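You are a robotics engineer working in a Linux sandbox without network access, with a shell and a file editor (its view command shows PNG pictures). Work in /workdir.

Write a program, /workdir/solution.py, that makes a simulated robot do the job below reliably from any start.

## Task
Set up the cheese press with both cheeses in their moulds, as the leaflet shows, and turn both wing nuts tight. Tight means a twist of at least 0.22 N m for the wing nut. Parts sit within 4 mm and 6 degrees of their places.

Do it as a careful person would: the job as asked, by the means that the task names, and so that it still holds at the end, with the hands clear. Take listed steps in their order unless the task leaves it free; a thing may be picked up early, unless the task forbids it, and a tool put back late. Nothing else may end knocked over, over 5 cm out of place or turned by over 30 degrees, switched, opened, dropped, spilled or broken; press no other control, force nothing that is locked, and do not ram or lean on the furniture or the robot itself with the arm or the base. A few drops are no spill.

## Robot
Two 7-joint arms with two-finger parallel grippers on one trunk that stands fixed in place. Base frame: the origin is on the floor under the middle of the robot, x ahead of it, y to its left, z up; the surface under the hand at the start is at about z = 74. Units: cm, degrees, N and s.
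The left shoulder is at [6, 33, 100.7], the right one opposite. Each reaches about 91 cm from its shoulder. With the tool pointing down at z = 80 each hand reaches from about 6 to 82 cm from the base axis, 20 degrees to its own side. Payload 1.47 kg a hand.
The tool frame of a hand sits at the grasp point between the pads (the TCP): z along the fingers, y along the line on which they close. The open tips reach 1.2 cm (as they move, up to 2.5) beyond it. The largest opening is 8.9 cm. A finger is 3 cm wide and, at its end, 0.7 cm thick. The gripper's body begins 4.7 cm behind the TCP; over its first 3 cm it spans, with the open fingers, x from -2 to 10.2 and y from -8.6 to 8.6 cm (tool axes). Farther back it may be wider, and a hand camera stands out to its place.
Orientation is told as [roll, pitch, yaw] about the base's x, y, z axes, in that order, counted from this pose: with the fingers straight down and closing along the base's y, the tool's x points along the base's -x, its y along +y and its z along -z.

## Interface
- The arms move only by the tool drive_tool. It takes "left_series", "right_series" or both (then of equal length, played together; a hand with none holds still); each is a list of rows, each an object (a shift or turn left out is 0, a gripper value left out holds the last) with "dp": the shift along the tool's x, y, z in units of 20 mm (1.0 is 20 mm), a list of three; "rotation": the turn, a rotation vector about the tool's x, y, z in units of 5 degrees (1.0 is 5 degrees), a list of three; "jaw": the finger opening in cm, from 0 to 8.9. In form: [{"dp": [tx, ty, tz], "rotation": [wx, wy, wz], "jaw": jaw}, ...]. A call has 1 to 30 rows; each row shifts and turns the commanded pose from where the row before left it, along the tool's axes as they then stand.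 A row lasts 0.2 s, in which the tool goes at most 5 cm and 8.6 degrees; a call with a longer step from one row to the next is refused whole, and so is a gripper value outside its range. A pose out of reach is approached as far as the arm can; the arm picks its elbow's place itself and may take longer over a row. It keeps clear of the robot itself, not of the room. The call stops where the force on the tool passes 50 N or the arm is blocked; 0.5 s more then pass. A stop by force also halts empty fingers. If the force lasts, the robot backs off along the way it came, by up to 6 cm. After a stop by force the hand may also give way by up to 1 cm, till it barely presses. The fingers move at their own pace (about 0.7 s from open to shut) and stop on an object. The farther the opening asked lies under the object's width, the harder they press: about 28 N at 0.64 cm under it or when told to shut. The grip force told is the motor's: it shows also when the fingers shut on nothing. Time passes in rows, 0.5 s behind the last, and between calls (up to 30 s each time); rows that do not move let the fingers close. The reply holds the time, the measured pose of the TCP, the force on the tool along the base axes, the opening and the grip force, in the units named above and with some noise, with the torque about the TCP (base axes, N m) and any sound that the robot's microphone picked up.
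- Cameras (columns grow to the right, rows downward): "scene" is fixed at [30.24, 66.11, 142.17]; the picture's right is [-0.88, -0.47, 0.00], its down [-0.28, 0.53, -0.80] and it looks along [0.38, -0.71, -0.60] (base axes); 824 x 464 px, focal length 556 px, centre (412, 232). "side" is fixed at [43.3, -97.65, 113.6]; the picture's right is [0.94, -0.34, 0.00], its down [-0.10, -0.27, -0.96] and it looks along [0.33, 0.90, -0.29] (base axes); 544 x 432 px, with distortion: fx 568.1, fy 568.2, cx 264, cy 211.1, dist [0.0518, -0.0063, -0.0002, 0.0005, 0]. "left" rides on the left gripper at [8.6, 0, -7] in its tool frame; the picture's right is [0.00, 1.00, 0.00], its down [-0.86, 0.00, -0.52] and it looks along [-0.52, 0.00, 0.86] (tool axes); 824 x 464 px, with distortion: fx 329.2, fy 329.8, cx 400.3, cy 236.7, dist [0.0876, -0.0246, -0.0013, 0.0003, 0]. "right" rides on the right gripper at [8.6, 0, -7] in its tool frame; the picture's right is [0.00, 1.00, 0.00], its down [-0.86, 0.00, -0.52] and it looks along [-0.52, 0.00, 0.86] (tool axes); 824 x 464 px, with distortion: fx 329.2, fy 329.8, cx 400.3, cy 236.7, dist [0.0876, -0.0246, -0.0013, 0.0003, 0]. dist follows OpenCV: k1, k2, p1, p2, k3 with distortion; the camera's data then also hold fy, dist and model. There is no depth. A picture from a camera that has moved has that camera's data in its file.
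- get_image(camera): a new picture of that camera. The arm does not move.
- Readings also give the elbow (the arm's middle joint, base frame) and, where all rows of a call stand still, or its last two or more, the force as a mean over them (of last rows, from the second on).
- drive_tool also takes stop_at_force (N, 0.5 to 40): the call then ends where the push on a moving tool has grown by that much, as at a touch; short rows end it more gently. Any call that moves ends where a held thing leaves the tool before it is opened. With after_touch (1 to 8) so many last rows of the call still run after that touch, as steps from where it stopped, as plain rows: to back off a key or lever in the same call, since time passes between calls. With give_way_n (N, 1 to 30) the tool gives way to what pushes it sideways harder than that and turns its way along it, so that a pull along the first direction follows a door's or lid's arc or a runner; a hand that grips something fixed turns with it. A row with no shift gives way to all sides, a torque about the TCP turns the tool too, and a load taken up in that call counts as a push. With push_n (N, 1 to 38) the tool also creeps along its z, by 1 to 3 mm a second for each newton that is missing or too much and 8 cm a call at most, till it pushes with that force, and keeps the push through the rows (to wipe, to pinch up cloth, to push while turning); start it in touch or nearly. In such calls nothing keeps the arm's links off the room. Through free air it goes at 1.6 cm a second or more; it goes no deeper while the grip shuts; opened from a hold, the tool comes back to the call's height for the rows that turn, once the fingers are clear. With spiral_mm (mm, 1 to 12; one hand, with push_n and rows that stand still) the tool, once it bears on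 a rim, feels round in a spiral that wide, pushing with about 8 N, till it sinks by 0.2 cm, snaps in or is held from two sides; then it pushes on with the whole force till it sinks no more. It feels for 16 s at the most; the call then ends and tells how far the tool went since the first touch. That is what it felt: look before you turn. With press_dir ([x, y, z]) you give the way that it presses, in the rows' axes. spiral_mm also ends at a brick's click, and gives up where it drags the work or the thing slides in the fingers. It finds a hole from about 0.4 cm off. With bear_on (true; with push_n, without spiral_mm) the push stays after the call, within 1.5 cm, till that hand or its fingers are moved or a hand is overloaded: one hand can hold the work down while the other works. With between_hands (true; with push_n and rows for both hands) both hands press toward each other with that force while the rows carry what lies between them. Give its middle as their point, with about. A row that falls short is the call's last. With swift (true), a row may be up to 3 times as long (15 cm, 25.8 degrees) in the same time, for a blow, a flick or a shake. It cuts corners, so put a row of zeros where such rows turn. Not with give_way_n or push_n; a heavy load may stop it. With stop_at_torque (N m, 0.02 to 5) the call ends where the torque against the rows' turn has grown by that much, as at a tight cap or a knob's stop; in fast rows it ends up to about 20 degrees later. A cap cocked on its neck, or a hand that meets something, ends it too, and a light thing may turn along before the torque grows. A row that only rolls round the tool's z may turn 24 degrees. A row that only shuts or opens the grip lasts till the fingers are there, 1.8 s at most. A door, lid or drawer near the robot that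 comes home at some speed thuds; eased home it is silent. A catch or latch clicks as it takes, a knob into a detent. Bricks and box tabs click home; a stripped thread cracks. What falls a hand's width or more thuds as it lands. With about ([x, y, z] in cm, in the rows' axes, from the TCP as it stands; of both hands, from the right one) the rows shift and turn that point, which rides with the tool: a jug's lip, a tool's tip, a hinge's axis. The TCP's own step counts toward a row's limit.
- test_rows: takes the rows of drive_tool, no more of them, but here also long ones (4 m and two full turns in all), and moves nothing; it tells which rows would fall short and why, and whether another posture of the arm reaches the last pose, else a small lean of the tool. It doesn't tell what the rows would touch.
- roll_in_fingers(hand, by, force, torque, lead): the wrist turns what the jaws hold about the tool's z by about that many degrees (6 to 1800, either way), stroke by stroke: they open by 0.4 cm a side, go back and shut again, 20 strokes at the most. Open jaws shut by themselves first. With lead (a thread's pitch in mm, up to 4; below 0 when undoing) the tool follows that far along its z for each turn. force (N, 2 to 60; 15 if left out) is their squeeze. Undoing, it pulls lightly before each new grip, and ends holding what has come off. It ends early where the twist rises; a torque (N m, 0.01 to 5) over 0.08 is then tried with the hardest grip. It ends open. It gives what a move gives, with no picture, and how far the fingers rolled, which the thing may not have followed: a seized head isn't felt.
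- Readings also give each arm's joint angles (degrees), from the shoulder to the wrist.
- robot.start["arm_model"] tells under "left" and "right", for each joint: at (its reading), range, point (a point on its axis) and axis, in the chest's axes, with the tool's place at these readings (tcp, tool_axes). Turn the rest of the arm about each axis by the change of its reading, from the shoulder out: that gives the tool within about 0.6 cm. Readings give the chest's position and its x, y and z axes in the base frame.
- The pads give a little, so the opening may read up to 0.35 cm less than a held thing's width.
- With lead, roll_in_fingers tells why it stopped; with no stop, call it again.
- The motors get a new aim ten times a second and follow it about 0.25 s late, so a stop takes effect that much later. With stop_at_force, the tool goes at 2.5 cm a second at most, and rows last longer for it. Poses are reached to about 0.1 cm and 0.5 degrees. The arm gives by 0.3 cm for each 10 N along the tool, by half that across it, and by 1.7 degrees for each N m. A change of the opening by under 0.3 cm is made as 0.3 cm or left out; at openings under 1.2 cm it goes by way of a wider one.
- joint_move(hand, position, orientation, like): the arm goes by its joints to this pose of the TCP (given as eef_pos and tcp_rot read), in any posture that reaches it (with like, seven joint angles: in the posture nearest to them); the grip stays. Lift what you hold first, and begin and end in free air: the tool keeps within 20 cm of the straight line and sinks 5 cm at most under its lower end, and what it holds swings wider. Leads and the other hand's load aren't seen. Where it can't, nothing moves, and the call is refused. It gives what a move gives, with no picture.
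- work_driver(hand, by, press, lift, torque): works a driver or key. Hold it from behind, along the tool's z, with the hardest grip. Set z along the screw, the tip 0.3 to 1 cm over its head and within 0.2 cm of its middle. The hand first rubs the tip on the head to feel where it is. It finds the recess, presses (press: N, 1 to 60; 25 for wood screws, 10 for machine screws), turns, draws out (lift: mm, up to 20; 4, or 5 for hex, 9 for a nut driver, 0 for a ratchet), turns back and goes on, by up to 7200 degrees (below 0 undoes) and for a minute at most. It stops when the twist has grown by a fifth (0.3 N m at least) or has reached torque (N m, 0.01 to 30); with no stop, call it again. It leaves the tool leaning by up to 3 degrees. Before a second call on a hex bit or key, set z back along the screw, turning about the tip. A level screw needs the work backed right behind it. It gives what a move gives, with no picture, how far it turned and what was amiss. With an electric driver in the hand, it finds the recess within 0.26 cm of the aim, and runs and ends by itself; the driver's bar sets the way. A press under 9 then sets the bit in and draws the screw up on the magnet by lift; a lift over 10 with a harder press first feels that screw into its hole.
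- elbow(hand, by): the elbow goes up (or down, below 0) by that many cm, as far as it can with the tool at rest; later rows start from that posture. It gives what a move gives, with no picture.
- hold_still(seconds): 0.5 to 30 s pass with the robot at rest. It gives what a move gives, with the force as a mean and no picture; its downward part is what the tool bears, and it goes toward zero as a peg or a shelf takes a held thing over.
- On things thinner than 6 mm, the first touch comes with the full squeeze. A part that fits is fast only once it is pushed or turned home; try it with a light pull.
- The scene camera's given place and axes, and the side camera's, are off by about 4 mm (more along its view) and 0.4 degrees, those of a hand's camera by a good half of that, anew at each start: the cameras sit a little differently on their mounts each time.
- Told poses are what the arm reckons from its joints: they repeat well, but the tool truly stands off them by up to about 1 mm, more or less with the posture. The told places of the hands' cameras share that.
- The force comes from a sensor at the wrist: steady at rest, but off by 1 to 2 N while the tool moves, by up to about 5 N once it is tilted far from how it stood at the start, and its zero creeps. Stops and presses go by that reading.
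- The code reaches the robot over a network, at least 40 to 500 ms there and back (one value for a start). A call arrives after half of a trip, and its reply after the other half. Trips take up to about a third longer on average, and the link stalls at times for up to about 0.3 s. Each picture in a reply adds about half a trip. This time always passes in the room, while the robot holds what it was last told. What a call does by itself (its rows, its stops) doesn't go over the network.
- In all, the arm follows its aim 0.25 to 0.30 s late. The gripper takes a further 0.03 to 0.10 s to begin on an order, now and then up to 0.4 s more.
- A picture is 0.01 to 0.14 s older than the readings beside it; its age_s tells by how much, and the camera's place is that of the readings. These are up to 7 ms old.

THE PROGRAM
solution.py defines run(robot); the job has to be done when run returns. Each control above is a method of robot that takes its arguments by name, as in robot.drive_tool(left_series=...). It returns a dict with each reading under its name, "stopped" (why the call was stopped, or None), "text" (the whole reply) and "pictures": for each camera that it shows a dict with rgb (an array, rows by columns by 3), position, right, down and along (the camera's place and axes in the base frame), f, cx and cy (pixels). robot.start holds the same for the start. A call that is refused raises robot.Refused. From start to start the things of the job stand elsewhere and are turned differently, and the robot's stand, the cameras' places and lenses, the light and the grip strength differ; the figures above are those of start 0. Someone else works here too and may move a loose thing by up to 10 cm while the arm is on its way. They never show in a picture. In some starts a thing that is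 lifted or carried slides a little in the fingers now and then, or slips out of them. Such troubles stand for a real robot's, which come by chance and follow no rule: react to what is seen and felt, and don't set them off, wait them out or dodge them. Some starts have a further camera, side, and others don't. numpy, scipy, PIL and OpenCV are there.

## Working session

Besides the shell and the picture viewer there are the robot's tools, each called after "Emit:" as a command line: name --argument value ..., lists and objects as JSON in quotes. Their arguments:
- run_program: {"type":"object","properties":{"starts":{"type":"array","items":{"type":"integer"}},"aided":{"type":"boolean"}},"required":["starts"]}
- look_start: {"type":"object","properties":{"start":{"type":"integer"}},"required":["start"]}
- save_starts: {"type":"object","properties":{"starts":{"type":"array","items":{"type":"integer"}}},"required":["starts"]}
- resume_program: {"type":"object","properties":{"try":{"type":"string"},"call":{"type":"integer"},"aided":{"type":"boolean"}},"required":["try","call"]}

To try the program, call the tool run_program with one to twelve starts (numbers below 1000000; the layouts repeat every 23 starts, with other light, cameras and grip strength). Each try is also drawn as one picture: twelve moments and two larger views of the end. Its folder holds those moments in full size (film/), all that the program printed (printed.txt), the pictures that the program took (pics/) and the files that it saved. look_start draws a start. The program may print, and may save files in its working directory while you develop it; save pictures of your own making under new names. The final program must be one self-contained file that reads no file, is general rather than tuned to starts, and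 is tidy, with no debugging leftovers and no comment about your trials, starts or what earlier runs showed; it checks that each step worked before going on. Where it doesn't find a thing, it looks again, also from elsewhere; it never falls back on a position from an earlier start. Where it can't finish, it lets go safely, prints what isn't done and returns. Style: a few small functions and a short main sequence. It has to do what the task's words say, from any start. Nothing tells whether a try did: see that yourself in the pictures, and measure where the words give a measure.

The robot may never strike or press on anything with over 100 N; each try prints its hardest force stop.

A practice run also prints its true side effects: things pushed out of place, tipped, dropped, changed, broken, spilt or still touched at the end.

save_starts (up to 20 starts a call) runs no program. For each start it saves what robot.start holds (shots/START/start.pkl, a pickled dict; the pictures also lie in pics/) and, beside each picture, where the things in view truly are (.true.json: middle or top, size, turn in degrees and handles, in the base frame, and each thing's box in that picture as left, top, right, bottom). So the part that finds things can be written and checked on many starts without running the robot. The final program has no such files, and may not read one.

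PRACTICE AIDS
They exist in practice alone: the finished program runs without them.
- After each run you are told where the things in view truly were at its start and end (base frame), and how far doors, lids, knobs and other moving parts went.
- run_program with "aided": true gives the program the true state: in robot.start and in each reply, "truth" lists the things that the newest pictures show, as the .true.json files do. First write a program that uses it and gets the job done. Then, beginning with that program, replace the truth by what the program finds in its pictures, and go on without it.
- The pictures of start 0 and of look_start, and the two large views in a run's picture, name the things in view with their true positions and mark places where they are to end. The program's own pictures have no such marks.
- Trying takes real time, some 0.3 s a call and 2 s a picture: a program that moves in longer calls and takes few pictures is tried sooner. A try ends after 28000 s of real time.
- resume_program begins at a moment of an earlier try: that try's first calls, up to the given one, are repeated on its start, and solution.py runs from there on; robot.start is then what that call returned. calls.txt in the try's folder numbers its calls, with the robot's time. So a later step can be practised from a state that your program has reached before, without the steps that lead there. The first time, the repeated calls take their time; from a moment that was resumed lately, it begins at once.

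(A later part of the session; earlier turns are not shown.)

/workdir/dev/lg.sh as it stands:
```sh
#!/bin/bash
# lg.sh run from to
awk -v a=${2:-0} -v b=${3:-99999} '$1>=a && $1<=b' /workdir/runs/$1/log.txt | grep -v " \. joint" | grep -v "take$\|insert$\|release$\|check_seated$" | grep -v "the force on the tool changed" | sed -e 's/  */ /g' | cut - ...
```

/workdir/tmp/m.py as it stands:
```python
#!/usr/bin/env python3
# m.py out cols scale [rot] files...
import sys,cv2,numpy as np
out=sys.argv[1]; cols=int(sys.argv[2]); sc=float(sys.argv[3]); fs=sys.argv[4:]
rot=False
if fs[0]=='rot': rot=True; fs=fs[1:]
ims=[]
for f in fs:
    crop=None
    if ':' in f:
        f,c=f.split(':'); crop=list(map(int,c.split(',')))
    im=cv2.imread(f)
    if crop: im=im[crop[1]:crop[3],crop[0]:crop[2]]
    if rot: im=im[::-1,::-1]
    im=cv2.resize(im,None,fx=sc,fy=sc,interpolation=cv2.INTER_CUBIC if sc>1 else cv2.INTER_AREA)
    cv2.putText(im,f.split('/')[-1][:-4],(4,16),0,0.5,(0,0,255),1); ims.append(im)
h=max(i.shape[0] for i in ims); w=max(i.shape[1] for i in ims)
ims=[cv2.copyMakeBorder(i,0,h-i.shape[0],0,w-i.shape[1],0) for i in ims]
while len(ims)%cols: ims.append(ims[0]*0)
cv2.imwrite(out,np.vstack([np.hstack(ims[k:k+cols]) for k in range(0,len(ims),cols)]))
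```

```bash
cd /workdir && python3 tmp/m.py tmp/a.png 2 0.5 runs/019_start5/v0296.jpg runs/019_start5/v0302.jpg runs/019_start5/v0321.jpg runs/019_start0/v0299.jpg; dev/lg.sh 019_start0 284 299 | cut -c1-130;  dev/lg.sh 019_start12 115 127 | cut -c1-130
```

```text
 284 622 set_down
 286 626 REFUSED joint_move {'hand': 'left', 'position': [52.806961813628405, 6.0217804292787065, 99.5], 'orientation': [0.0, 68.0
 291 642 feel left 1.65 wing nut [53.15 6.21 75.41] y137.1 t24.0 s0.94 err [2.07 0.45 0.41] yaw -79.9 tilt 0
 293 645 plan ('left', array([53.15, 6.21, 74.9 ]), (5, 180, 270))
 299 658 refit wing nut [51.85 5.33 74.9 ] y-148.8 t0.0 s0.89 err [-0.05 -0.07 0. ] yaw 0.2 tilt 0
 299 658 TROUBLE in take the wing nut lies otherwise than it seemed
 299 658 recover
 299 658 == wing nut 1
 299 658 plan ('left', array([51.85, 5.33, 74.9 ]), (5, 180, 270))
 121 287 refit mould [67.5 33.97 74.9 ] y-0.8 t0.0 s0.85 err [ 0. -0.03 0. ] yaw 0.0 tilt 0
 121 287 TROUBLE in take the mould lies otherwise than it seemed
 121 287 recover
 121 287 == mould -1
 121 287 plan ('left', array([67.5 , 33.97, 74.9 ]), (25, 345, 195))
 127 298 refit mould [67.5 33.94 74.9 ] y-0.6 t0.0 s0.89 err [-0. -0.06 0. ] yaw 0.0 tilt 0
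```

View /workdir/tmp/a.png

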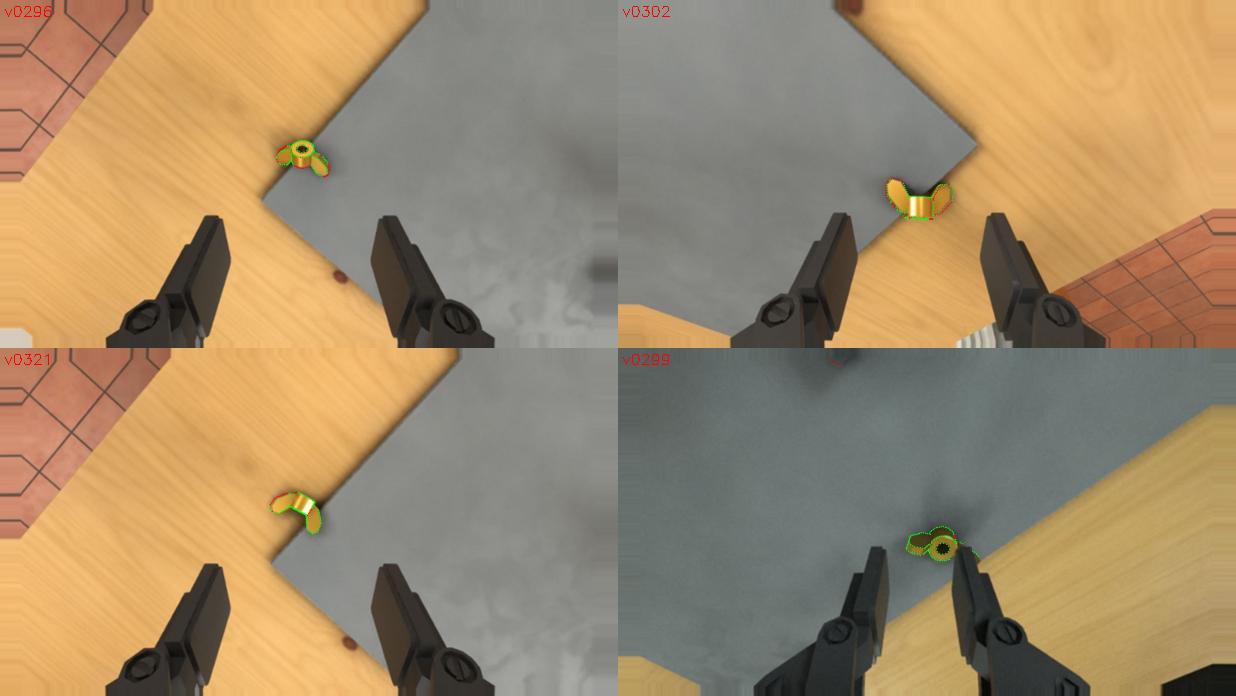

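```bash
cd /workdir; wc -l src/*.py dev/*.py; cat src/10_geometry.py src/20_shapes.py
```

```text
   78 src/10_geometry.py
  131 src/20_shapes.py
  214 src/30_vision.py
  134 src/40_arm.py
  259 src/50_bench.py
  216 src/60_handling.py
  245 src/70_press.py
   39 src/90_run.py
   31 dev/base0.py
   71 dev/base1.py
   40 dev/collect.py
    8 dev/data.py
    5 dev/ed.py
   12 dev/mk.py
   28 dev/off.py
   54 dev/sim.py
   94 dev/tail.py
   10 dev/tq.py
 1669 total
"""Sets up the cheese press as the leaflet shows and turns both wing nuts tight.

Units are cm, degrees, N and N m. A pose is a 4 x 4 matrix. A part's origin is the middle of its
underside, its z axis points up through it and its x axis runs along its length.
"""
from dataclasses import dataclass
from functools import cache, partial
from itertools import product

import cv2
import numpy as np
from numpy.linalg import inv, norm
from scipy.spatial.transform import Rotation

X, Y, Z = np.eye(3)
TABLE, SLATE = 74.0, 74.9       # heights of the table top and of the slate on it
SAFE = 99.5                     # a TCP this high carries any part over the rods
FINGERS_DOWN = np.diag([-1.0, 1.0, -1.0])       # the tool's axes at roll = pitch = yaw = 0


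class Trouble(Exception):
    """A step did not work; a part may have been lost from sight by it."""

    def __init__(self, what, lost=None):
        super().__init__(what)
        self.lost = lost


# ---------------------------------------------------------------- geometry

def unit(v):
    return v / norm(v, axis=-1, keepdims=True)


def shift(*v):
    pose = np.eye(4)
    pose[:3, 3] = np.hstack(v)
    return pose


def turn(axis, degrees=1.0):
    pose = np.eye(4)
    pose[:3, :3] = cv2.Rodrigues(np.radians(degrees) * np.asarray(axis, float))[0]
    return pose


def apply(pose, points):
    return points @ pose[:3, :3].T + pose[:3, 3]


def put(pose, point):
    """The same orientation at another point."""
    return shift(point - pose[:3, 3]) @ pose


def nudge(pose, step):
    """Shift by step[:3] and turn in place by step[3:], both along the base axes."""
    return put(turn(step[3:]) @ pose, pose[:3, 3] + step[:3])


def between(a, b):
    """The step that nudges pose a into pose b."""
    return np.r_[b[:3, 3] - a[:3, 3], Rotation.from_matrix(b[:3, :3] @ a[:3, :3].T).as_rotvec(degrees=True)]


def heading(v):
    return np.degrees(np.arctan2(v[1], v[0]))


def angle(u, v):
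    return np.degrees(np.arctan2(norm(np.cross(u, v)), u @ v))


def pointing(azimuth, lean=0.0):
    """Fingers down and leaning toward the azimuth; the camera is on that side."""
    return turn(Z, azimuth) @ turn(Y, -lean) @ turn(X, 180)


# ---------------------------------------------------------------- shapes

def circle(radius, z, x=0.0, corners=32):
    a = np.arange(corners) * 2 * np.pi / corners
    return np.c_[x + radius * np.cos(a), radius * np.sin(a), np.full(corners, z)]


def oblong(half_x, half_y, z, x=0.0, y=0.0):
    return np.array([[x + i * half_x, y + j * half_y, z] for i, j in ((1, 1), (-1, 1), (-1, -1), (1, -1))])


class Solid:
    """A convex solid through a stack of outlines. An edge is its two ends and its two faces' normals."""

    def __init__(self, *outlines):
        v = np.array(outlines, float)
        after = np.roll(v, -1, 1)
        self.middle = v.mean((0, 1))
        self.radius = norm(v - self.middle, axis=2).max()
        side = unit(np.cross(after[:-1] - v[:-1], v[1:] - v[:-1]))
        side *= np.sign(((v[:-1] - self.middle) * side).sum(-1, keepdims=True))
        up = unit(np.cross(v[0, 1] - v[0, 0], v[0, 2] - v[0, 1]))
        cap = np.broadcast_to(up * np.sign(up @ (v[-1, 0] - v[0, 0])), v[:1].shape)
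        faces = np.concatenate([-cap, side, cap])
        self.edges = np.concatenate([np.stack([v, after, faces[:-1], faces[1:]], 2),
                                     np.stack([v[:-1], v[1:], np.roll(side, 1, 1), side], 2)]).reshape(-1, 4, 3)
        self.normals = np.vstack([side.reshape(-1, 3), -cap[0, 0], cap[0, 0]])
        self.offsets = (self.normals * np.vstack([v[:-1].reshape(-1, 3), v[0, 0], v[-1, 0]])).sum(1)

    def distance(self, points):
        """How far the nearest point lies outside, at least."""
        points = points[norm(points - self.middle, axis=1) < self.radius + 3]
        return (points @ self.normals.T - self.offsets).max(1).min(initial=3.0)

    def hides(self, eye, points, grow):
        slope = (points - eye) @ self.normals.T
        cut = (self.offsets + grow - self.normals @ eye) / np.where(slope == 0, 1e-9, slope)
        return np.where(slope < 0, cut, 0).max(1) < np.where(slope >= 0, cut, 1).min(1)


def lathe(*profile, x=0.0, corners=32):
    return Solid(*[circle(radius, z, x, corners) for radius, z in profile])


def block(half_x, half_y, low, high, x=0.0, y=0.0):
    return Solid(oblong(half_x, half_y, low, x, y), oblong(half_x, half_y, high, x, y))


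def drawn(points, facing=Z, closed=True):
    """Edges that lie in a face."""
    a = np.array(points, float)
    normal = np.broadcast_to(facing, a.shape)
    return np.stack([a, np.roll(a, -1, 0), normal, normal], 1)[:None if closed else -1]


class Shape:
    """Solids, rims in their faces and dark lines on them, sampled along all edges."""

    def __init__(self, solids, rims=(), lines=(), spacing=0.3):
        self.solids = solids
        edges = np.concatenate([s.edges for s in solids] + list(rims) + list(lines))
        counts = np.maximum(1, np.round(norm(edges[:, 1] - edges[:, 0], axis=1) / spacing)).astype(int)
        index = np.repeat(np.arange(len(edges)), counts)
        start, end, self.face_a, self.face_b = edges[index].transpose(1, 0, 2)
        self.points = start + (end - start) * np.concatenate([(np.arange(n) + 0.5) / n for n in counts])[:, None]
        self.tangents = unit(end - start)
        self.dark = index >= len(edges) - sum(map(len, lines))
        bend = (self.face_a * self.face_b).sum(1)
        self.sharp = (bend < 0.5) | (bend > 0.999999)
        self.radius, self.height = norm(self.points[:, :2], axis=1).max(), self.points[:, 2].max()

    def hides(self, eye, points, grow):
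        return np.any([s.hides(eye, points, grow) for s in self.solids], 0)

    def seen_from(self, eye):
        """Indices of the samples that show as edges."""
        a, b = (((eye - self.points) * face).sum(1) > 0 for face in (self.face_a, self.face_b))
        index = np.flatnonzero((a != b) | (a & b & self.sharp))
        return index[~self.hides(eye, self.points[index], -0.02)]


BOTH = (-1, 1)
BED_TOP, BOARD_TOP, ROD_TOP, ROD_X, RING_X = 2.7, 1.0, 15.1, 11.6, 4.8
WING = np.array([[0.8, 0.25], [1.45, 0.4], [2.2, 1.25], [2.3, 2.05], [2.0, 2.4], [1.35, 2.3], [0.8, 1.3]])
SHAPES = {
    "slate": Shape([block(42, 17, 0, 0.9)], spacing=1.0),
    "leaflet": Shape([Solid(oblong(23, 0.2, 0, y=-17.7), oblong(23, 0.2, 27, y=-32.5))], spacing=1.0),
    "bed": Shape([block(13.7, 6, 0, BED_TOP)]
                 + [block(0.3, 2, BED_TOP, 3.2, i * 9.19) for i in BOTH]
                 + [block(1, 0.3, BED_TOP, 3.2, i * 6.5, j * 4.19) for i in BOTH for j in BOTH]
                 + [lathe((0.4, BED_TOP), (0.4, 14.95), (0.28, ROD_TOP), x=i * ROD_X, corners=16) for i in BOTH]),
    "drain board": Shape([block(8.8, 3.8, 0, BOARD_TOP), block(0.6, 2.4, BOARD_TOP, 3.8)],
                         [drawn(circle(r, 1.6, i * RING_X)) for i in BOTH for r in (3.52, 3.0)],
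                         [drawn([[i * RING_X + k * half, j * y, BOARD_TOP] for k in BOTH], closed=False)
                          for i in BOTH for j in BOTH for y, half in ((0.6, 2.4), (1.8, 1.9))]),
    "cheese": Shape([lathe((2.15, 0), (2.45, 0.3), (2.45, 3.3), (2.15, 3.6))]),
    "mould": Shape([lathe((2.9, 0), (2.9, 5.6))], [drawn(circle(2.55, 5.6)), drawn(circle(2.55, 0), -Z)]),
    "follower": Shape([lathe((2.3, 0), (2.5, 0.2), (2.5, 1.2)), lathe((1.2, 1.2), (1.2, 4.8))]),
    "bar": Shape([block(13.6, 1.6, 0, 1.6)], [drawn(circle(0.48, 1.6, i * ROD_X, 16)) for i in BOTH]),
    "wing nut": Shape([lathe((0.9, 0), (0.9, 1.3), corners=24)]
                      + [Solid(*[np.insert(WING * [i, 1], 1, j * 0.25, 1) for j in BOTH]) for i in BOTH],
                      [drawn(circle(0.42, 0, corners=12), -Z), drawn(circle(0.42, 1.3, corners=12))], spacing=0.15),
}


def tip_reach(opening):
    """How far the fingertips stand beyond the TCP."""
    return np.sqrt(5.5 ** 2 - (opening / 2 - 0.9) ** 2) - 3.0


def hand_boxes(opening):
    """The gripper in its tool frame, as (low corner, high corner)."""
    y, tip = opening / 2, tip_reach(opening)
    side = [((-1.5, y, tip - 1), (1.5, y + 0.65, tip)), ((-1.5, y, tip - 4.2), (1.5, y + 1.3, tip - 1)),
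            ((-1.4, y, tip - 6.2), (1.4, y + 2.6, tip - 4.2)), ((-0.7, y, -8.5), (0.7, 5.4 + 0.74 * y, tip - 5.8))]
    return side + [((a[0], -b[1], a[2]), (b[0], -a[1], b[2])) for a, b in side] + [
        ((-2.6, -5.1, -8), (2.6, 5.1, -4.7)), ((-3.7, -5.1, -15.5), (3.7, 5.1, -8)),
        ((-5.7, -1.6, -12.2), (-3.5, 1.6, -8.2)), ((7.3, -1.3, -10.2), (10.6, 1.3, -6.5)),
        ((3.3, -1.3, -13), (9, 1.3, -10)), ((-4.3, -4.3, -25), (4.3, 4.3, -15.5))]


@cache
def hand_points(opening):
    """Points over the gripper's surface."""
    points = []
    for low, high in hand_boxes(opening):
        grid = np.stack(np.meshgrid(*[np.linspace(a, b, int((b - a) / 0.7) + 2) for a, b in zip(low, high)]), -1)
        points.append(grid[((grid == low) | (grid == high)).any(-1)])
    return np.vstack(points)
```

```bash
cd /workdir; cat src/40_arm.py src/50_bench.py
```

```text
# ---------------------------------------------------------------- arms

STILL = {"dp": [0.0, 0.0, 0.0]}


class Arm:
    """One arm: its readings, its kinematics and its moves."""
    reading = {}        # the robot's latest reply, shared by both arms

    def __init__(self, robot, side):
        model, chest = robot.start["arm_model"][side], np.array(robot.start["chest position"])
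        self.robot, self.side, self.sign = robot, side, 1 if side == "left" else -1
        self.home, self.limits = np.array(model["at"]), np.array(model["range"]) + [4, -4]
        self.limits[3, 0] = 27          # short of a straight elbow
        self.pivots, self.axes = np.array(model["point"]) + chest, unit(np.array(model["axis"]))
        self.home_pose = shift(chest + model["tcp"])
        self.home_pose[:3, :3] = np.transpose(model["tool_axes"])
        self.mount = np.eye(4)          # how the camera sits off its told place
        self.load, self.hold = None, None       # the part held, and its pose in the tool's frame
        Arm.reading = robot.start

    def read(self, name):
        return np.array(Arm.reading[f"{self.side}_{name}"], float)

    @property
    def pose(self):
        pose = shift(self.read("eef_pos"))
        pose[:3, :3] = Rotation.from_euler("xyz", self.read("tcp_rot"), degrees=True).as_matrix() @ FINGERS_DOWN
        return pose

    @property
    def gap(self):
        return float(self.read("finger_gap"))

    def bearing(self, point):
        return heading(point - self.pivots[0])

    def twist(self, tool):
        """How far the camera's side is turned from straight away from the shoulder."""
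        return (heading(np.cross(Z, tool[:3, 1])) - self.bearing(tool[:3, 3]) + 180) % 360 - 180

    def strain(self, tool):
        """A cost for how far the wrist is twisted and how far out it stands."""
        return (self.twist(tool) / 130) ** 2 + ((norm((apply(tool, -25 * Z) - self.pivots[0])[:2]) - 45) / 25) ** 2

    def forward(self, joints):
        """The tool's pose and the pivots and axes of the joints."""
        pose, pivots, axes = np.eye(4), [], []
        for pivot, axis, change in zip(self.pivots, self.axes, joints - self.home):
            pivots.append(apply(pose, pivot))
            axes.append(pose[:3, :3] @ axis)
            pose = pose @ shift(pivot) @ turn(axis, change) @ shift(-pivot)
        return pose @ self.home_pose, np.array(pivots), np.array(axes)

    def posture(self, goal):
        """Joint angles that reach the goal with the elbow up and the wrist bent, or None."""
        joints = np.array([-self.sign * self.bearing(goal[:3, 3]), 15, 0, 100, 0, 50, self.sign * self.twist(goal)])
        ease = np.array([1, 1, 0.3, 1, 1, 1, 1])
        for _ in range(40):
            joints = np.clip(joints, *self.limits.T)
            pose, pivots, axes = self.forward(joints)
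            error = between(pose, goal) * [1, 1, 1, 0.35, 0.35, 0.35]
            if norm(error) < 0.02:
                return joints if joints[5] > 10 else None
            slope = np.vstack([np.cross(axes, pose[:3, 3] - pivots).T, 20 * axes.T]) * ease
            step = np.degrees(slope.T @ np.linalg.solve(slope @ slope.T + np.eye(6), error)) * ease
            joints = joints + step * min(1, 25 / abs(step).max())
        return None

    def hover(self, goal, height=SAFE):
        """The goal raised to the height and drawn back till it is within reach, or None."""
        high = shift(0, 0, max(height - goal[2, 3], 0)) @ goal
        back = unit((self.pivots[0] - goal[:3, 3]) * [1, 1, 0])
        poses = (shift(back * cm) @ high for cm in (0, 2, 4, 6, 9, 12))
        return next((pose for pose in poses if self.posture(pose) is not None), None)

    def call(self, control, **arguments):
        """Uses a control of the robot; tells whether it was stopped."""
        Arm.reading = getattr(self.robot, control)(**arguments)
        if self.load:
            self.load.pose = self.pose @ self.hold
            if self.gap < 0.6:
                part, self.load = self.load, None
                raise Trouble(f"the {part.kind} slipped out of the fingers", part)
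        return bool(Arm.reading["stopped"])

    def swing(self, goal, joints=None, splits=3):
        """Goes through free air by the joints; where the robot finds no way, in two halves."""
        joints = self.posture(goal) if joints is None else joints
        angles = Rotation.from_matrix(goal[:3, :3] @ FINGERS_DOWN).as_euler("xyz", degrees=True)
        try:
            if self.call("joint_move", hand=self.side, position=goal[:3, 3].tolist(),
                         orientation=angles.tolist(), like=joints.tolist()):
                raise Trouble(Arm.reading["stopped"])
        except self.robot.Refused:
            if not splits:
                raise
            half = (self.read("joint angles") + joints) / 2
            self.swing(put(self.forward(half)[0], (self.pose + goal)[:3, 3] / 2 + Z), half, splits - 1)
            self.swing(goal, joints, splits - 1)

    def play(self, rows, **options):
        """Plays rows; tells whether they were stopped."""
        return any(self.call("drive_tool", **{f"{self.side}_series": rows[first:first + 30]}, **options)
                   for first in range(0, len(rows), 30))

    def line(self, goal, step=2.5, **options):
        """Goes straight to the goal, step cm a row; tells whether it was stopped."""
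        start = self.pose
        way = between(start, goal)
        count = int(max(norm(way[:3]) / step, norm(way[3:]) / 6)) + 1
        axes = [nudge(start, way * i / count)[:3, :3] for i in range(count)]
        return self.play([{"dp": (way[:3] @ a / count / 2).tolist(), "rotation": (way[3:] @ a / count / 5).tolist()}
                          for a in axes] + [STILL], **options)

    def glide(self, goal):
        """Goes slowly to a goal near other things, where nothing should be in the way."""
        if self.line(goal, 0.5, stop_at_force=7) or norm(between(self.pose, goal)[:3]) > 0.8:
            raise Trouble(Arm.reading["stopped"] or "the arm fell short")

    def feel(self, goal, force=3):
        """Goes very slowly toward the goal till it touches; gives the way that is left."""
        self.line(goal, 0.12, stop_at_force=force)
        return norm(between(self.pose, goal)[:3])

    def roll(self, degrees, step, **options):
        """Turns the hand clockwise about its own axis, step degrees a row; tells whether it was stopped."""
        count = int(abs(degrees) / step) + 1
        return self.play([{"rotation": [0.0, 0.0, float(degrees / count / 5)]}] * count, **options)

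    def jaws(self, opening):
        self.play([{"jaw": float(np.clip(opening, 0, 8.9))}])


# ---------------------------------------------------------------- the bench

STOCK = {"slate": 1, "bed": 1, "drain board": 1, "cheese": 2, "mould": 2, "follower": 2, "bar": 1, "wing nut": 2}
ROUND = ("cheese", "mould", "follower")
SEEN = {"slate": 0.4, "bed": 0.3}       # the support that counts as seen; else 0.5


def seen(part):
    return part.support > SEEN.get(part.kind, 0.5)


def lying(part):
    return part.kind in (*ROUND, "wing nut") and part.tilt > 40


def attitudes(kind, fallen):
    """The ways in which a kind can rest, at the origin and on the plane z = 0."""
    yaws = {"slate": range(78, 103), "bar": range(0, 180, 3), "wing nut": range(0, 180, 15)}
    turns = [turn(Z, yaw) for yaw in ([0] if kind in ROUND else yaws.get(kind, range(0, 180, 4)))]
    if kind == "wing nut" or (fallen and kind in ROUND):
        sides = {"wing nut": [(90, 0), (90, 17), (90, -17), (125, 0), (65, 0)][:5 if fallen else 1],
                 "follower": [(110, 0)]}
        turns += [turn(Z, yaw) @ turn(X, pitch) @ turn(Z, roll)
                  for yaw in range(0, 360, 15) for pitch, roll in sides.get(kind, [(90, 0)])]
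    clouds = [apply(pose, SHAPES[kind].points) for pose in turns]
    return [shift(-cloud[:, :2].mean(0), -cloud[:, 2].min()) @ pose for pose, cloud in zip(turns, clouds)]


def aim(point, azimuth, lean, distance):
    """The tool pose whose camera has the point at that distance, just above the middle of its picture."""
    return put(pointing(azimuth, lean), point) @ shift(distance * np.array([0.44, 0, -0.9]) - [8.6, 0, -7])


def cheapest(options, guess, extra, enough=12):
    """The least of guess + extra and its option. The dear extra is worked out in the order of the guesses,
    and only till enough options have proved possible."""
    least, best = np.inf, None
    for cost, option in sorted(((guess(option), option) for option in options), key=lambda pair: pair[0]):
        if cost >= least or not enough:
            break
        cost += extra(option)
        enough -= bool(cost < np.inf)
        if cost < least:
            least, best = cost, option
    return least, best


class Bench:
    """Both arms, and where everything is believed to be."""

    def __init__(self, robot):
        self.arms = [Arm(robot, side) for side in ("left", "right")]
        self.parts = []

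    def all(self, kind):
        return [part for part in self.parts if part.kind == kind]

    def one(self, kind):
        return self.all(kind)[0]

    def besides(self, part):
        return [other for other in self.parts if other is not part]

    def on_slate(self, point, margin=0.0):
        return (abs(apply(inv(self.one("slate").pose), point)[:2]) < np.array([42, 17]) - margin).all()

    def ground(self, part):
        """The height of what the part rests on."""
        lowest = part.points[:, 2].min()
        return lowest if lowest > SLATE + 1.6 else SLATE if self.on_slate(part.middle) else TABLE

    # ---- moving about

    def rise(self, arm):
        """Up to the safe height."""
        goal = arm.hover(arm.pose) if arm.pose[2, 3] < SAFE - 3 else None
        if goal is not None and arm.line(goal):
            raise Trouble(Arm.reading["stopped"])

    def park(self, arm):
        home = put(pointing(0), np.array([36, 42 * arm.sign, 106]))
        if norm(between(arm.pose, home)[:3]) > 3:
            self.rise(arm)
            arm.swing(home)

    def travel(self, arm, goal):
        """To a pose, by way of the safe height, with the other arm out of the way."""
        self.park(self.arms[1 - self.arms.index(arm)])
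        self.rise(arm)
        above = arm.hover(goal)
        if above is None:
            raise Trouble("a place is out of reach")
        arm.swing(above)
        way = between(arm.pose, goal)
        if norm(way[:3]) > 6 and arm.line(nudge(goal, -way * 5 / norm(way[:3]))):
            raise Trouble(Arm.reading["stopped"])
        if norm(way[:3]) > 0.5:
            arm.glide(goal)

    def crowding(self, points, without=()):
        """A cost for how near the points come to things; infinite where they would touch."""
        room = [points[:, 2].min() - TABLE]
        for part in self.parts:
            if part not in without:
                local = apply(inv(part.pose), points)
                room += [solid.distance(local) for solid in part.shape.solids]
                if part.kind == "slate":        # what stands beyond the ends of the table is not known
                    room.append(np.maximum(53 - abs(local[:, 0]), local[:, 2] - 18).min())
        return np.inf if min(room) < 0.15 else (np.maximum(1.5 - np.array(room), 0) ** 2).sum()

    def awkwardness(self, arm, tools, opening, part, hold=None):
        """A cost for coming down to the first of the tool poses, with the part in hand if hold is given,
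        and going on through the others; infinite where that can't be done."""
        hand = hand_points(opening)
        loaded = hand if hold is None else np.vstack([hand, apply(hold, part.shape.points)])
        cost = self.crowding(apply(tools[0], loaded), [part])
        cost += sum(self.crowding(apply(tool, hand), [part]) for tool in tools[1:])
        if cost == np.inf or any(arm.posture(tool) is None for tool in tools):
            return np.inf
        above = arm.hover(tools[0])
        if above is None:
            return np.inf
        way = between(tools[0], above)
        if norm(way[:2]) > 1:
            cost += max(self.crowding(apply(nudge(tools[0], way * k), loaded), [part]) for k in (0.2, 0.4, 0.6))
        return cost + norm(way[:2]) / 6

    # ---- finding things

    def view_over(self, arm, point, azimuth, lean=30, distance=40):
        goal = arm.hover(aim(point, azimuth, lean, distance))
        if goal is None:
            return []
        self.travel(arm, goal)
        return [View(arm)]

    def overview(self, step_aside):
        """Pictures of the whole table from above."""
        return [view for arm in self.arms for x, y, azimuth in ((51, 32, 0), (51, 8, 0), (64, 10, -45), (66, 30, 50))
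                for view in self.view_over(arm, np.array([x + step_aside, (y - step_aside) * arm.sign, TABLE]),
                                           azimuth * arm.sign)]

    def views_around(self, point):
        """Pictures of a place from three sides."""
        arm = min(self.arms, key=lambda arm: norm(point - arm.pivots[0]))
        return [view for twist, lean in ((-60, 40), (0, 30), (60, 40))
                for view in self.view_over(arm, point, arm.bearing(point) + twist, lean, 33)]

    def refit(self, part, views, reach=0.45, moves=(np.eye(4),), levels=(TABLE, SLATE), doubt=0.08):
        """Fits the part anew near its believed pose, also moved about its middle; tells whether it is seen there.
        It keeps its tilt and height, or stands on one of the levels, unless the views clearly show otherwise."""
        others, believed = self.besides(part), part.pose
        poses = [shift(part.middle) @ move @ shift(-part.middle) @ believed for move in moves]
        stayed = Part(part.kind, believed)
        fit([stayed], views, others)
        matched = best_fit(part.kind, views, poses, grid(reach / 3.01, reach, reach, reach * 0.7), others)
        free = max(stayed, matched, key=lambda found: found.support)
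        level = min(levels, key=lambda z: abs(z - part.at[2]))
        if abs(level - part.at[2]) < 0.35 and np.radians(part.tilt) * part.shape.radius < 0.4:
            believed = shift(*part.at[:2], level) @ turn(Z, heading(believed[:3, 0]))
        slid = np.r_[(free.middle - part.middle)[:2], 0, 0, 0, between(believed, free.pose)[5]]
        choices = [(free.support - doubt, free)]
        for resting in (Part(part.kind, believed), Part(part.kind, nudge(believed, slid))):
            fit([resting], views, others, resting=[resting])
            rise = resting.at[2] - believed[2, 3]
            resting.pose = shift(0, 0, -rise) @ resting.pose
            choices.append((resting.support * (abs(rise) < 0.35), resting))
        best = max(choices, key=lambda choice: choice[0])[1]
        part.pose, part.support = best.pose, best.support
        return seen(part)

    def examine(self, part, view):
        """Fits a small part anew in whatever way it may be lying; tells whether it is seen.
        One picture tells little of its distance, so it is slid along the line of sight onto the ground."""
        height = max(self.ground(part), TABLE + 0.45)
        poses = [shift(*part.middle[:2], height) @ pose for pose in attitudes(part.kind, True)]
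        found = best_fit(part.kind, [view], poses, grid(0.3, 1.6, 1.6, 0.65), self.besides(part), 8)
        if not seen(found):
            return False
        ground = height if height > SLATE else SLATE if self.on_slate(found.middle) else TABLE
        found.pose = found.pose @ turn(Z, 180 * (found.pose[:3, 0] @ part.pose[:3, 0] < 0))
        for _ in range(2):
            ray = found.middle - view.eye
            part.pose = found.pose = shift(ray / ray[2] * (ground - found.points[:, 2].min())) @ found.pose
            fit([found], [view], self.besides(part))
        return self.refit(part, [view], 0.3, doubt=1 if lying(part) else 0.08)

    def best_candidate(self, kind, views, middle, reach, fallen=False):
        """The best fit among the places that look most like the kind and that no known part explains."""
        heights = [TABLE] if kind == "slate" else [TABLE, SLATE, SLATE + BED_TOP + 0.5] if fallen else [SLATE]
        offsets = np.vstack([grid(0.6, *reach, 0) + [0, 0, z - SLATE] for z in heights])
        for part in self.parts:
            local = apply(inv(part.pose), offsets + [*middle[:2], SLATE])
            if part.kind == kind:
                offsets = offsets[norm((offsets + middle - part.middle)[:, :2], axis=1) > 3]
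            elif part.kind == "bed" and kind != "slate":
                on_bed = (abs(local[:, :2]) < [13.7, 6]).all(1)
                offsets = offsets[on_bed == (offsets[:, 2] > 1)]
        poses = [shift(*middle[:2], SLATE) @ pose for pose in attitudes(kind, fallen)]
        scores, found = match(kind, views, poses, offsets), []
        for _ in range(3):
            i, j = np.unravel_index(scores.argmax(), scores.shape)
            part = Part(kind, shift(offsets[j]) @ poses[i])
            facing = sorted(views, key=lambda view: angle(part.at - view.eye, view.pose[:3, :3] @ [0, -0.2, 1]))
            self.refit(part, views if kind == "slate" else facing[:3], 0.9)
            found.append((scores[i, j] * part.support, part))
            scores[:, norm((offsets - offsets[j])[:, :2], axis=1) < 3] = 0
        return max(found, key=lambda pair: pair[0])[1]

    def search(self, part):
        """Finds a part that may not be where it was believed to be: near there, else anywhere."""
        below = np.r_[part.middle[:2], SLATE]
        views = self.views_around(below)
        stayed = Part(part.kind, part.pose)
        self.parts.remove(part)
        try:
            self.refit(stayed, views)
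            found = self.best_candidate(part.kind, views, below, (13, 13), True)
            found = stayed if stayed.support > found.support - 0.05 else found
            for step_aside in (0, -6, 6):
                if not seen(found):
                    found = self.best_candidate(part.kind, self.overview(step_aside), *WHOLE_TABLE, True)
        finally:
            self.parts.append(part)
        if not seen(found):
            raise Trouble(f"the {part.kind} can't be found", part)
        part.pose, part.support = found.pose, found.support

    def take_stock(self, kinds, views):
        for kind in kinds:
            while len(self.all(kind)) < STOCK[kind]:
                self.parts.append(self.best_candidate(kind, views, *WHOLE_TABLE))
                if not seen(self.parts[-1]):
                    self.search(self.parts[-1])

    def calibrate(self, views):
        """Finds how each camera sits on its hand, from pictures of the bed and the drain board with the hand turned."""
        top = self.one("bed").at + BED_TOP * Z
        views = views + [view for arm in self.arms[::-1] for twist, lean in ((-80, 15), (0, 45), (80, 15))
                         for view in self.view_over(arm, top, arm.bearing(top) + twist, lean, 28)]
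        fit(self.parts, views, self.parts, (5, 4, 3, 2, 1.5, 1, 1), self.arms)
        for part in self.parts:
            self.refit(part, views)
        fit(self.parts, views, self.parts, (2, 1.5, 1, 1), self.arms, [part for part in self.parts if part.tilt < 0.1])

    def survey(self):
        """Finds all the parts."""
        self.parts, views = [], self.overview(0)
        for arm in self.arms:
            arm.grey = np.median([view.grey() for view in views if view.arm is arm], 0)
        self.take_stock(["bed", "drain board"], views)
        self.calibrate(views)
        self.take_stock(STOCK, views)
        self.parts.append(Part("leaflet", self.one("slate").pose))


WHOLE_TABLE = np.array([62, -3, SLATE]), (28, 58)
```

```bash
cd /workdir; cat src/60_handling.py
```

```text
# ---------------------------------------------------------------- handling

@dataclass
class Grip:
    width: float            # between the fingers
    low: float              # height of the fingertips' lowest corner over the part's underside
    middle: float           # height at which the tool's axis crosses the part's
    azimuths: range         # the sides from which the part can be taken
    lean: float             # the lean that suits it best
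    along: float = 0.0      # how far toward the camera from the part's middle


ANY_SIDE, ENDS, FLANKS = range(0, 360, 15), range(0, 360, 180), range(90, 360, 180)
GRIPS = {"drain board": Grip(1.2, 1.85, 2.9, FLANKS, 25), "cheese": Grip(4.9, 1.1, 2.3, ANY_SIDE, 25),
         "mould": Grip(5.8, 2.0, 3.8, ANY_SIDE, 25), "follower": Grip(2.4, 2.35, 3.7, ANY_SIDE, 20),
         "bar": Grip(3.2, 0.35, 0.9, ENDS, 30, 2), "wing nut": Grip(1.8, 0.35, 0.9, ENDS, 0)}
LEANS = (0, 5, 12, 20, 25, 30, 38)
# For a part that lies on its side: its width, and how far from its underside it is pinched
PINCHES = {"wing nut": (4.6, 2.3), "cheese": (4.9, 2.3), "mould": (5.8, 3.3), "follower": (5.0, 1.8)}


def width_of(part):
    return PINCHES[part.kind][0] if lying(part) else GRIPS[part.kind].width


def settled(pose):
    """The pose that a part comes to when it is let go on the slate: upright, unless it is tilted far."""
    tilt = angle(pose[:3, 2], Z)
    upright = turn(unit(np.cross(pose[:3, 2], Z) + 1e-9), tilt) @ pose
    return pose if tilt > 50 else put(upright, np.r_[pose[:2, 3], SLATE])


def grasp(kind, azimuth, lean):
    """The tool's pose in the frame of an upright part that it holds."""
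    grip, radians = GRIPS[kind], np.radians(lean)
    beyond = (grip.middle - grip.low - 1.5 * np.sin(radians)) / np.cos(radians)
    return (turn(Z, azimuth) @ shift(grip.along, 0, grip.middle) @ pointing(0, lean)
            @ shift(0, 0, beyond - tip_reach(grip.width)))


def grasping(part, azimuth, lean):
    return part.pose @ grasp(part.kind, azimuth, lean)


def approach(part, tool):
    """The pose from which a part is looked at, and the one in which it is gripped."""
    if lying(part):
        return [shift(0, 0, np.ptp(part.points[:, 2]) + 2) @ tool, tool]
    return [shift(part.pose[:3, 2] * (part.shape.height - GRIPS[part.kind].low + 1.5)) @ tool, tool]


class Hands(Bench):
    """Taking parts up and setting them down."""

    def pinch(self, part, around=0):
        """The tool's pose just above the ground across a lying part; the camera is toward the part's top
        unless the hand is turned around."""
        width, along = PINCHES[part.kind]
        top = unit(part.pose[:3, 2] * [1, 1, 0])
        height = self.ground(part) + tip_reach(width) + 0.2
        return shift(*(part.at + along * top)[:2], height) @ pointing(heading(top) + around)

    def taking_cost(self, arm, part, tool):
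        return self.awkwardness(arm, approach(part, tool), width_of(part) + 1.6, part)

    def best_grasp(self, arm, part, lean):
        """The cost of taking an upright part with that lean, and the best azimuth."""
        return cheapest(GRIPS[part.kind].azimuths, lambda azimuth: arm.strain(grasping(part, azimuth, lean)),
                        lambda azimuth: self.taking_cost(arm, part, grasping(part, azimuth, lean)))

    def easiest_take(self, part, arms):
        """The cost of just picking the part up, and the best arm with a function that gives its pose for that."""
        if lying(part):
            ways = [(around / 45, partial(self.pinch, around=around)) for around in (0, 180)]
        else:
            ways = [(abs(lean - GRIPS[part.kind].lean) / 12, partial(grasping, azimuth=azimuth, lean=lean))
                    for lean in LEANS for azimuth in GRIPS[part.kind].azimuths]
        costs = {(arm, way): cost + arm.strain(way(part)) for arm in arms for cost, way in ways}
        return cheapest(costs, costs.get, lambda option: self.taking_cost(option[0], part, option[1](part)), 3)

    def look_closely(self, arm, part):
        """Finds the part from where the hand is; tells whether it is turned about as it was believed to be."""
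        believed, view = part.pose, View(arm)
        if part.kind == "wing nut" or lying(part):
            found = self.examine(part, view)
        else:
            found = self.refit(part, [view], 0.9, levels=[TABLE, SLATE, SLATE + PLACES[part.kind][0]])
        if not found:
            part.pose = believed
            raise Trouble(f"the {part.kind} is not where it was", part)
        return max(angle(believed[:3, axis], part.pose[:3, axis]) for axis in (0, 2)) < 25

    def take(self, arm, part, tool_for):
        """Looks at the part from close by, grips it in the pose that tool_for gives, and lifts it."""
        width = width_of(part)
        self.rise(arm)
        arm.jaws(width + 1.6)
        self.travel(arm, approach(part, tool_for(part))[0])
        if not self.look_closely(arm, part) or self.taking_cost(arm, part, tool_for(part)) == np.inf:
            raise Trouble(f"the {part.kind} lies otherwise than it seemed")
        above, tool = approach(part, tool_for(part))
        arm.line(above)
        arm.glide(tool)
        if lying(part):         # the tips come forward as they shut, and should then all but graze the ground
            arm.feel(shift(0, 0, -0.9) @ tool, 2.5)
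            arm.line(shift(0, 0, tip_reach(width) - tip_reach(width + 1.6) + 0.08) @ arm.pose)
        arm.jaws(0)
        if abs(arm.gap - width) > 0.4:
            arm.jaws(width + 1.6)
            arm.line(above, 1)
            raise Trouble(f"the fingers did not close on the {part.kind} as they should", part)
        arm.load, arm.hold = part, inv(shift(0, 0, arm.pose[2, 3] - tool[2, 3]) @ tool) @ part.pose
        arm.line(above, 1)

    def release(self, arm):
        """Opens the fingers and lifts them clear."""
        part, arm.load = arm.load, None
        arm.jaws(arm.gap + 0.9)
        lowest = apply(arm.pose, hand_points(round(arm.gap, 1)))[:, 2].min()
        arm.line(shift(0, 0, part.points[:, 2].max() + 1 - lowest) @ arm.pose, 1)

    def set_down(self, arm, taker):
        """Sets the held part on a free place of the slate where it is easily taken again. If the hand can lean far
        enough, the part tips upright when let go; else it is laid on its side."""
        part, room = arm.load, np.vstack([circle(radius, 1.7) for radius in (2, 4, 6)])
        upright = heading([-arm.hold[2, 2], arm.hold[0, 2]])
        stands = -60 < upright < 113 or part.kind not in PINCHES
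        lean = np.clip(upright if stands else upright - 88 * np.sign(upright), -30, 68)

        def tool(option):
            spot, twist = option
            attitude = pointing(arm.bearing(spot) + twist, lean)
            held = apply(attitude @ arm.hold, part.shape.points)
            return put(attitude, spot - [*held[:, :2].mean(0), held[:, 2].min()])

        def guess(option):
            far = norm((option[0] - taker.pivots[0])[:2])
            return arm.strain(tool(option)) + ((far - 55) / 12) ** 2 + norm((option[0] - arm.pose[:3, 3])[:2]) / 30

        def extra(option):
            tools = [shift(0, 0, height) @ tool(option) for height in (1, 0)]
            cost = self.crowding(room + option[0], [part])
            cost += cost < np.inf and self.awkwardness(arm, tools, round(arm.gap) + 1, part, arm.hold)
            part.pose = settled(tools[1] @ arm.hold)
            return cost + (cost < np.inf and self.easiest_take(part, [taker] if stands else self.arms)[0])

        spots = apply(self.one("slate").pose, grid(4, 36, 12, 0)) * [1, 1, 0] + SLATE * Z
        _, best = cheapest(product(spots, (-90, -60, -30, 0, 30, 60, 90)), guess, extra, 25)
        if best is None:
            raise Trouble(f"there is no room to set the {part.kind} down")
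        goal = tool(best)
        self.travel(arm, shift(0, 0, 2) @ goal)
        arm.feel(shift(0, 0, -1.5) @ goal, 2.5)
        self.release(arm)
        part.pose = settled(part.pose)

    def inspect(self, part):
        """Takes a close look at a part."""
        def tool(option):
            return aim(part.middle, option[0].bearing(part.at) + option[1], 26, 21)

        _, best = cheapest([(arm, twist) for arm in self.arms for twist in range(-120, 121, 30)],
                           lambda option: option[0].strain(tool(option)),
                           lambda option: self.awkwardness(option[0], [tool(option)], 7, part), 3)
        if best is not None:
            self.rise(best[0])
            best[0].jaws(7)
            self.travel(best[0], tool(best))
            self.look_closely(best[0], part)

    def shove(self, part):
        """Pushes a part that the fingers can't get round into the open, with the shut fingers."""
        def stroke(option):
            arm, azimuth, side = option
            way = turn(Z, azimuth)[:3, 0]
            behind = part.middle + way * (((part.points - part.middle) @ way).min() - 1.3)
            near_slate = self.on_slate(behind, -2.5)
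            start = shift(*behind[:2], max(self.ground(part), SLATE * near_slate) + 0.25 + tip_reach(0))
            start = start @ pointing(azimuth + side)
            return [shift(0, 0, part.shape.height + 2) @ start, start, shift(6 * way) @ start], 4 * way

        def extra(option):
            tools, way = stroke(option)
            moved = Part(part.kind, shift(way) @ part.pose)
            stays_on = self.on_slate(moved.middle, 3)
            stays_beside = self.on_slate(moved.middle, -9) and not self.on_slate(moved.middle, -3)
            if not (stays_on if self.on_slate(part.middle) else stays_beside):
                return np.inf
            hand = apply(self.pinch(moved), hand_points(6.2)) if lying(part) else moved.middle + circle(part.shape.radius + 2, 0)
            return (self.crowding(hand, [part]) + self.crowding(moved.points + 0.4 * Z, [part])
                    + self.awkwardness(option[0], tools, 0, part))

        _, best = cheapest([(arm, azimuth, side) for arm in self.arms for azimuth in range(0, 360, 20) for side in (-90, 90)],
                           lambda option: option[0].strain(stroke(option)[0][1]), extra, 30)
        if best is None:
            raise Trouble(f"the {part.kind} can't be got at")
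        arm, ((above, start, end), way) = best[0], stroke(best)
        self.rise(arm)
        arm.jaws(0)
        self.travel(arm, above)
        for pose in (start, end):
            arm.glide(pose)
        arm.line(shift(-0.2 * way + 5 * Z) @ end, 1)
        part.pose = shift(way) @ part.pose

    def bring_to_hand(self, part, taker):
        """One step toward having the part stand upright where the taker can grip it."""
        self.inspect(part)
        _, best = self.easiest_take(part, self.arms)
        if best is None:
            self.shove(part)
        else:
            self.take(best[0], part, best[1])
            self.set_down(best[0], taker)
```

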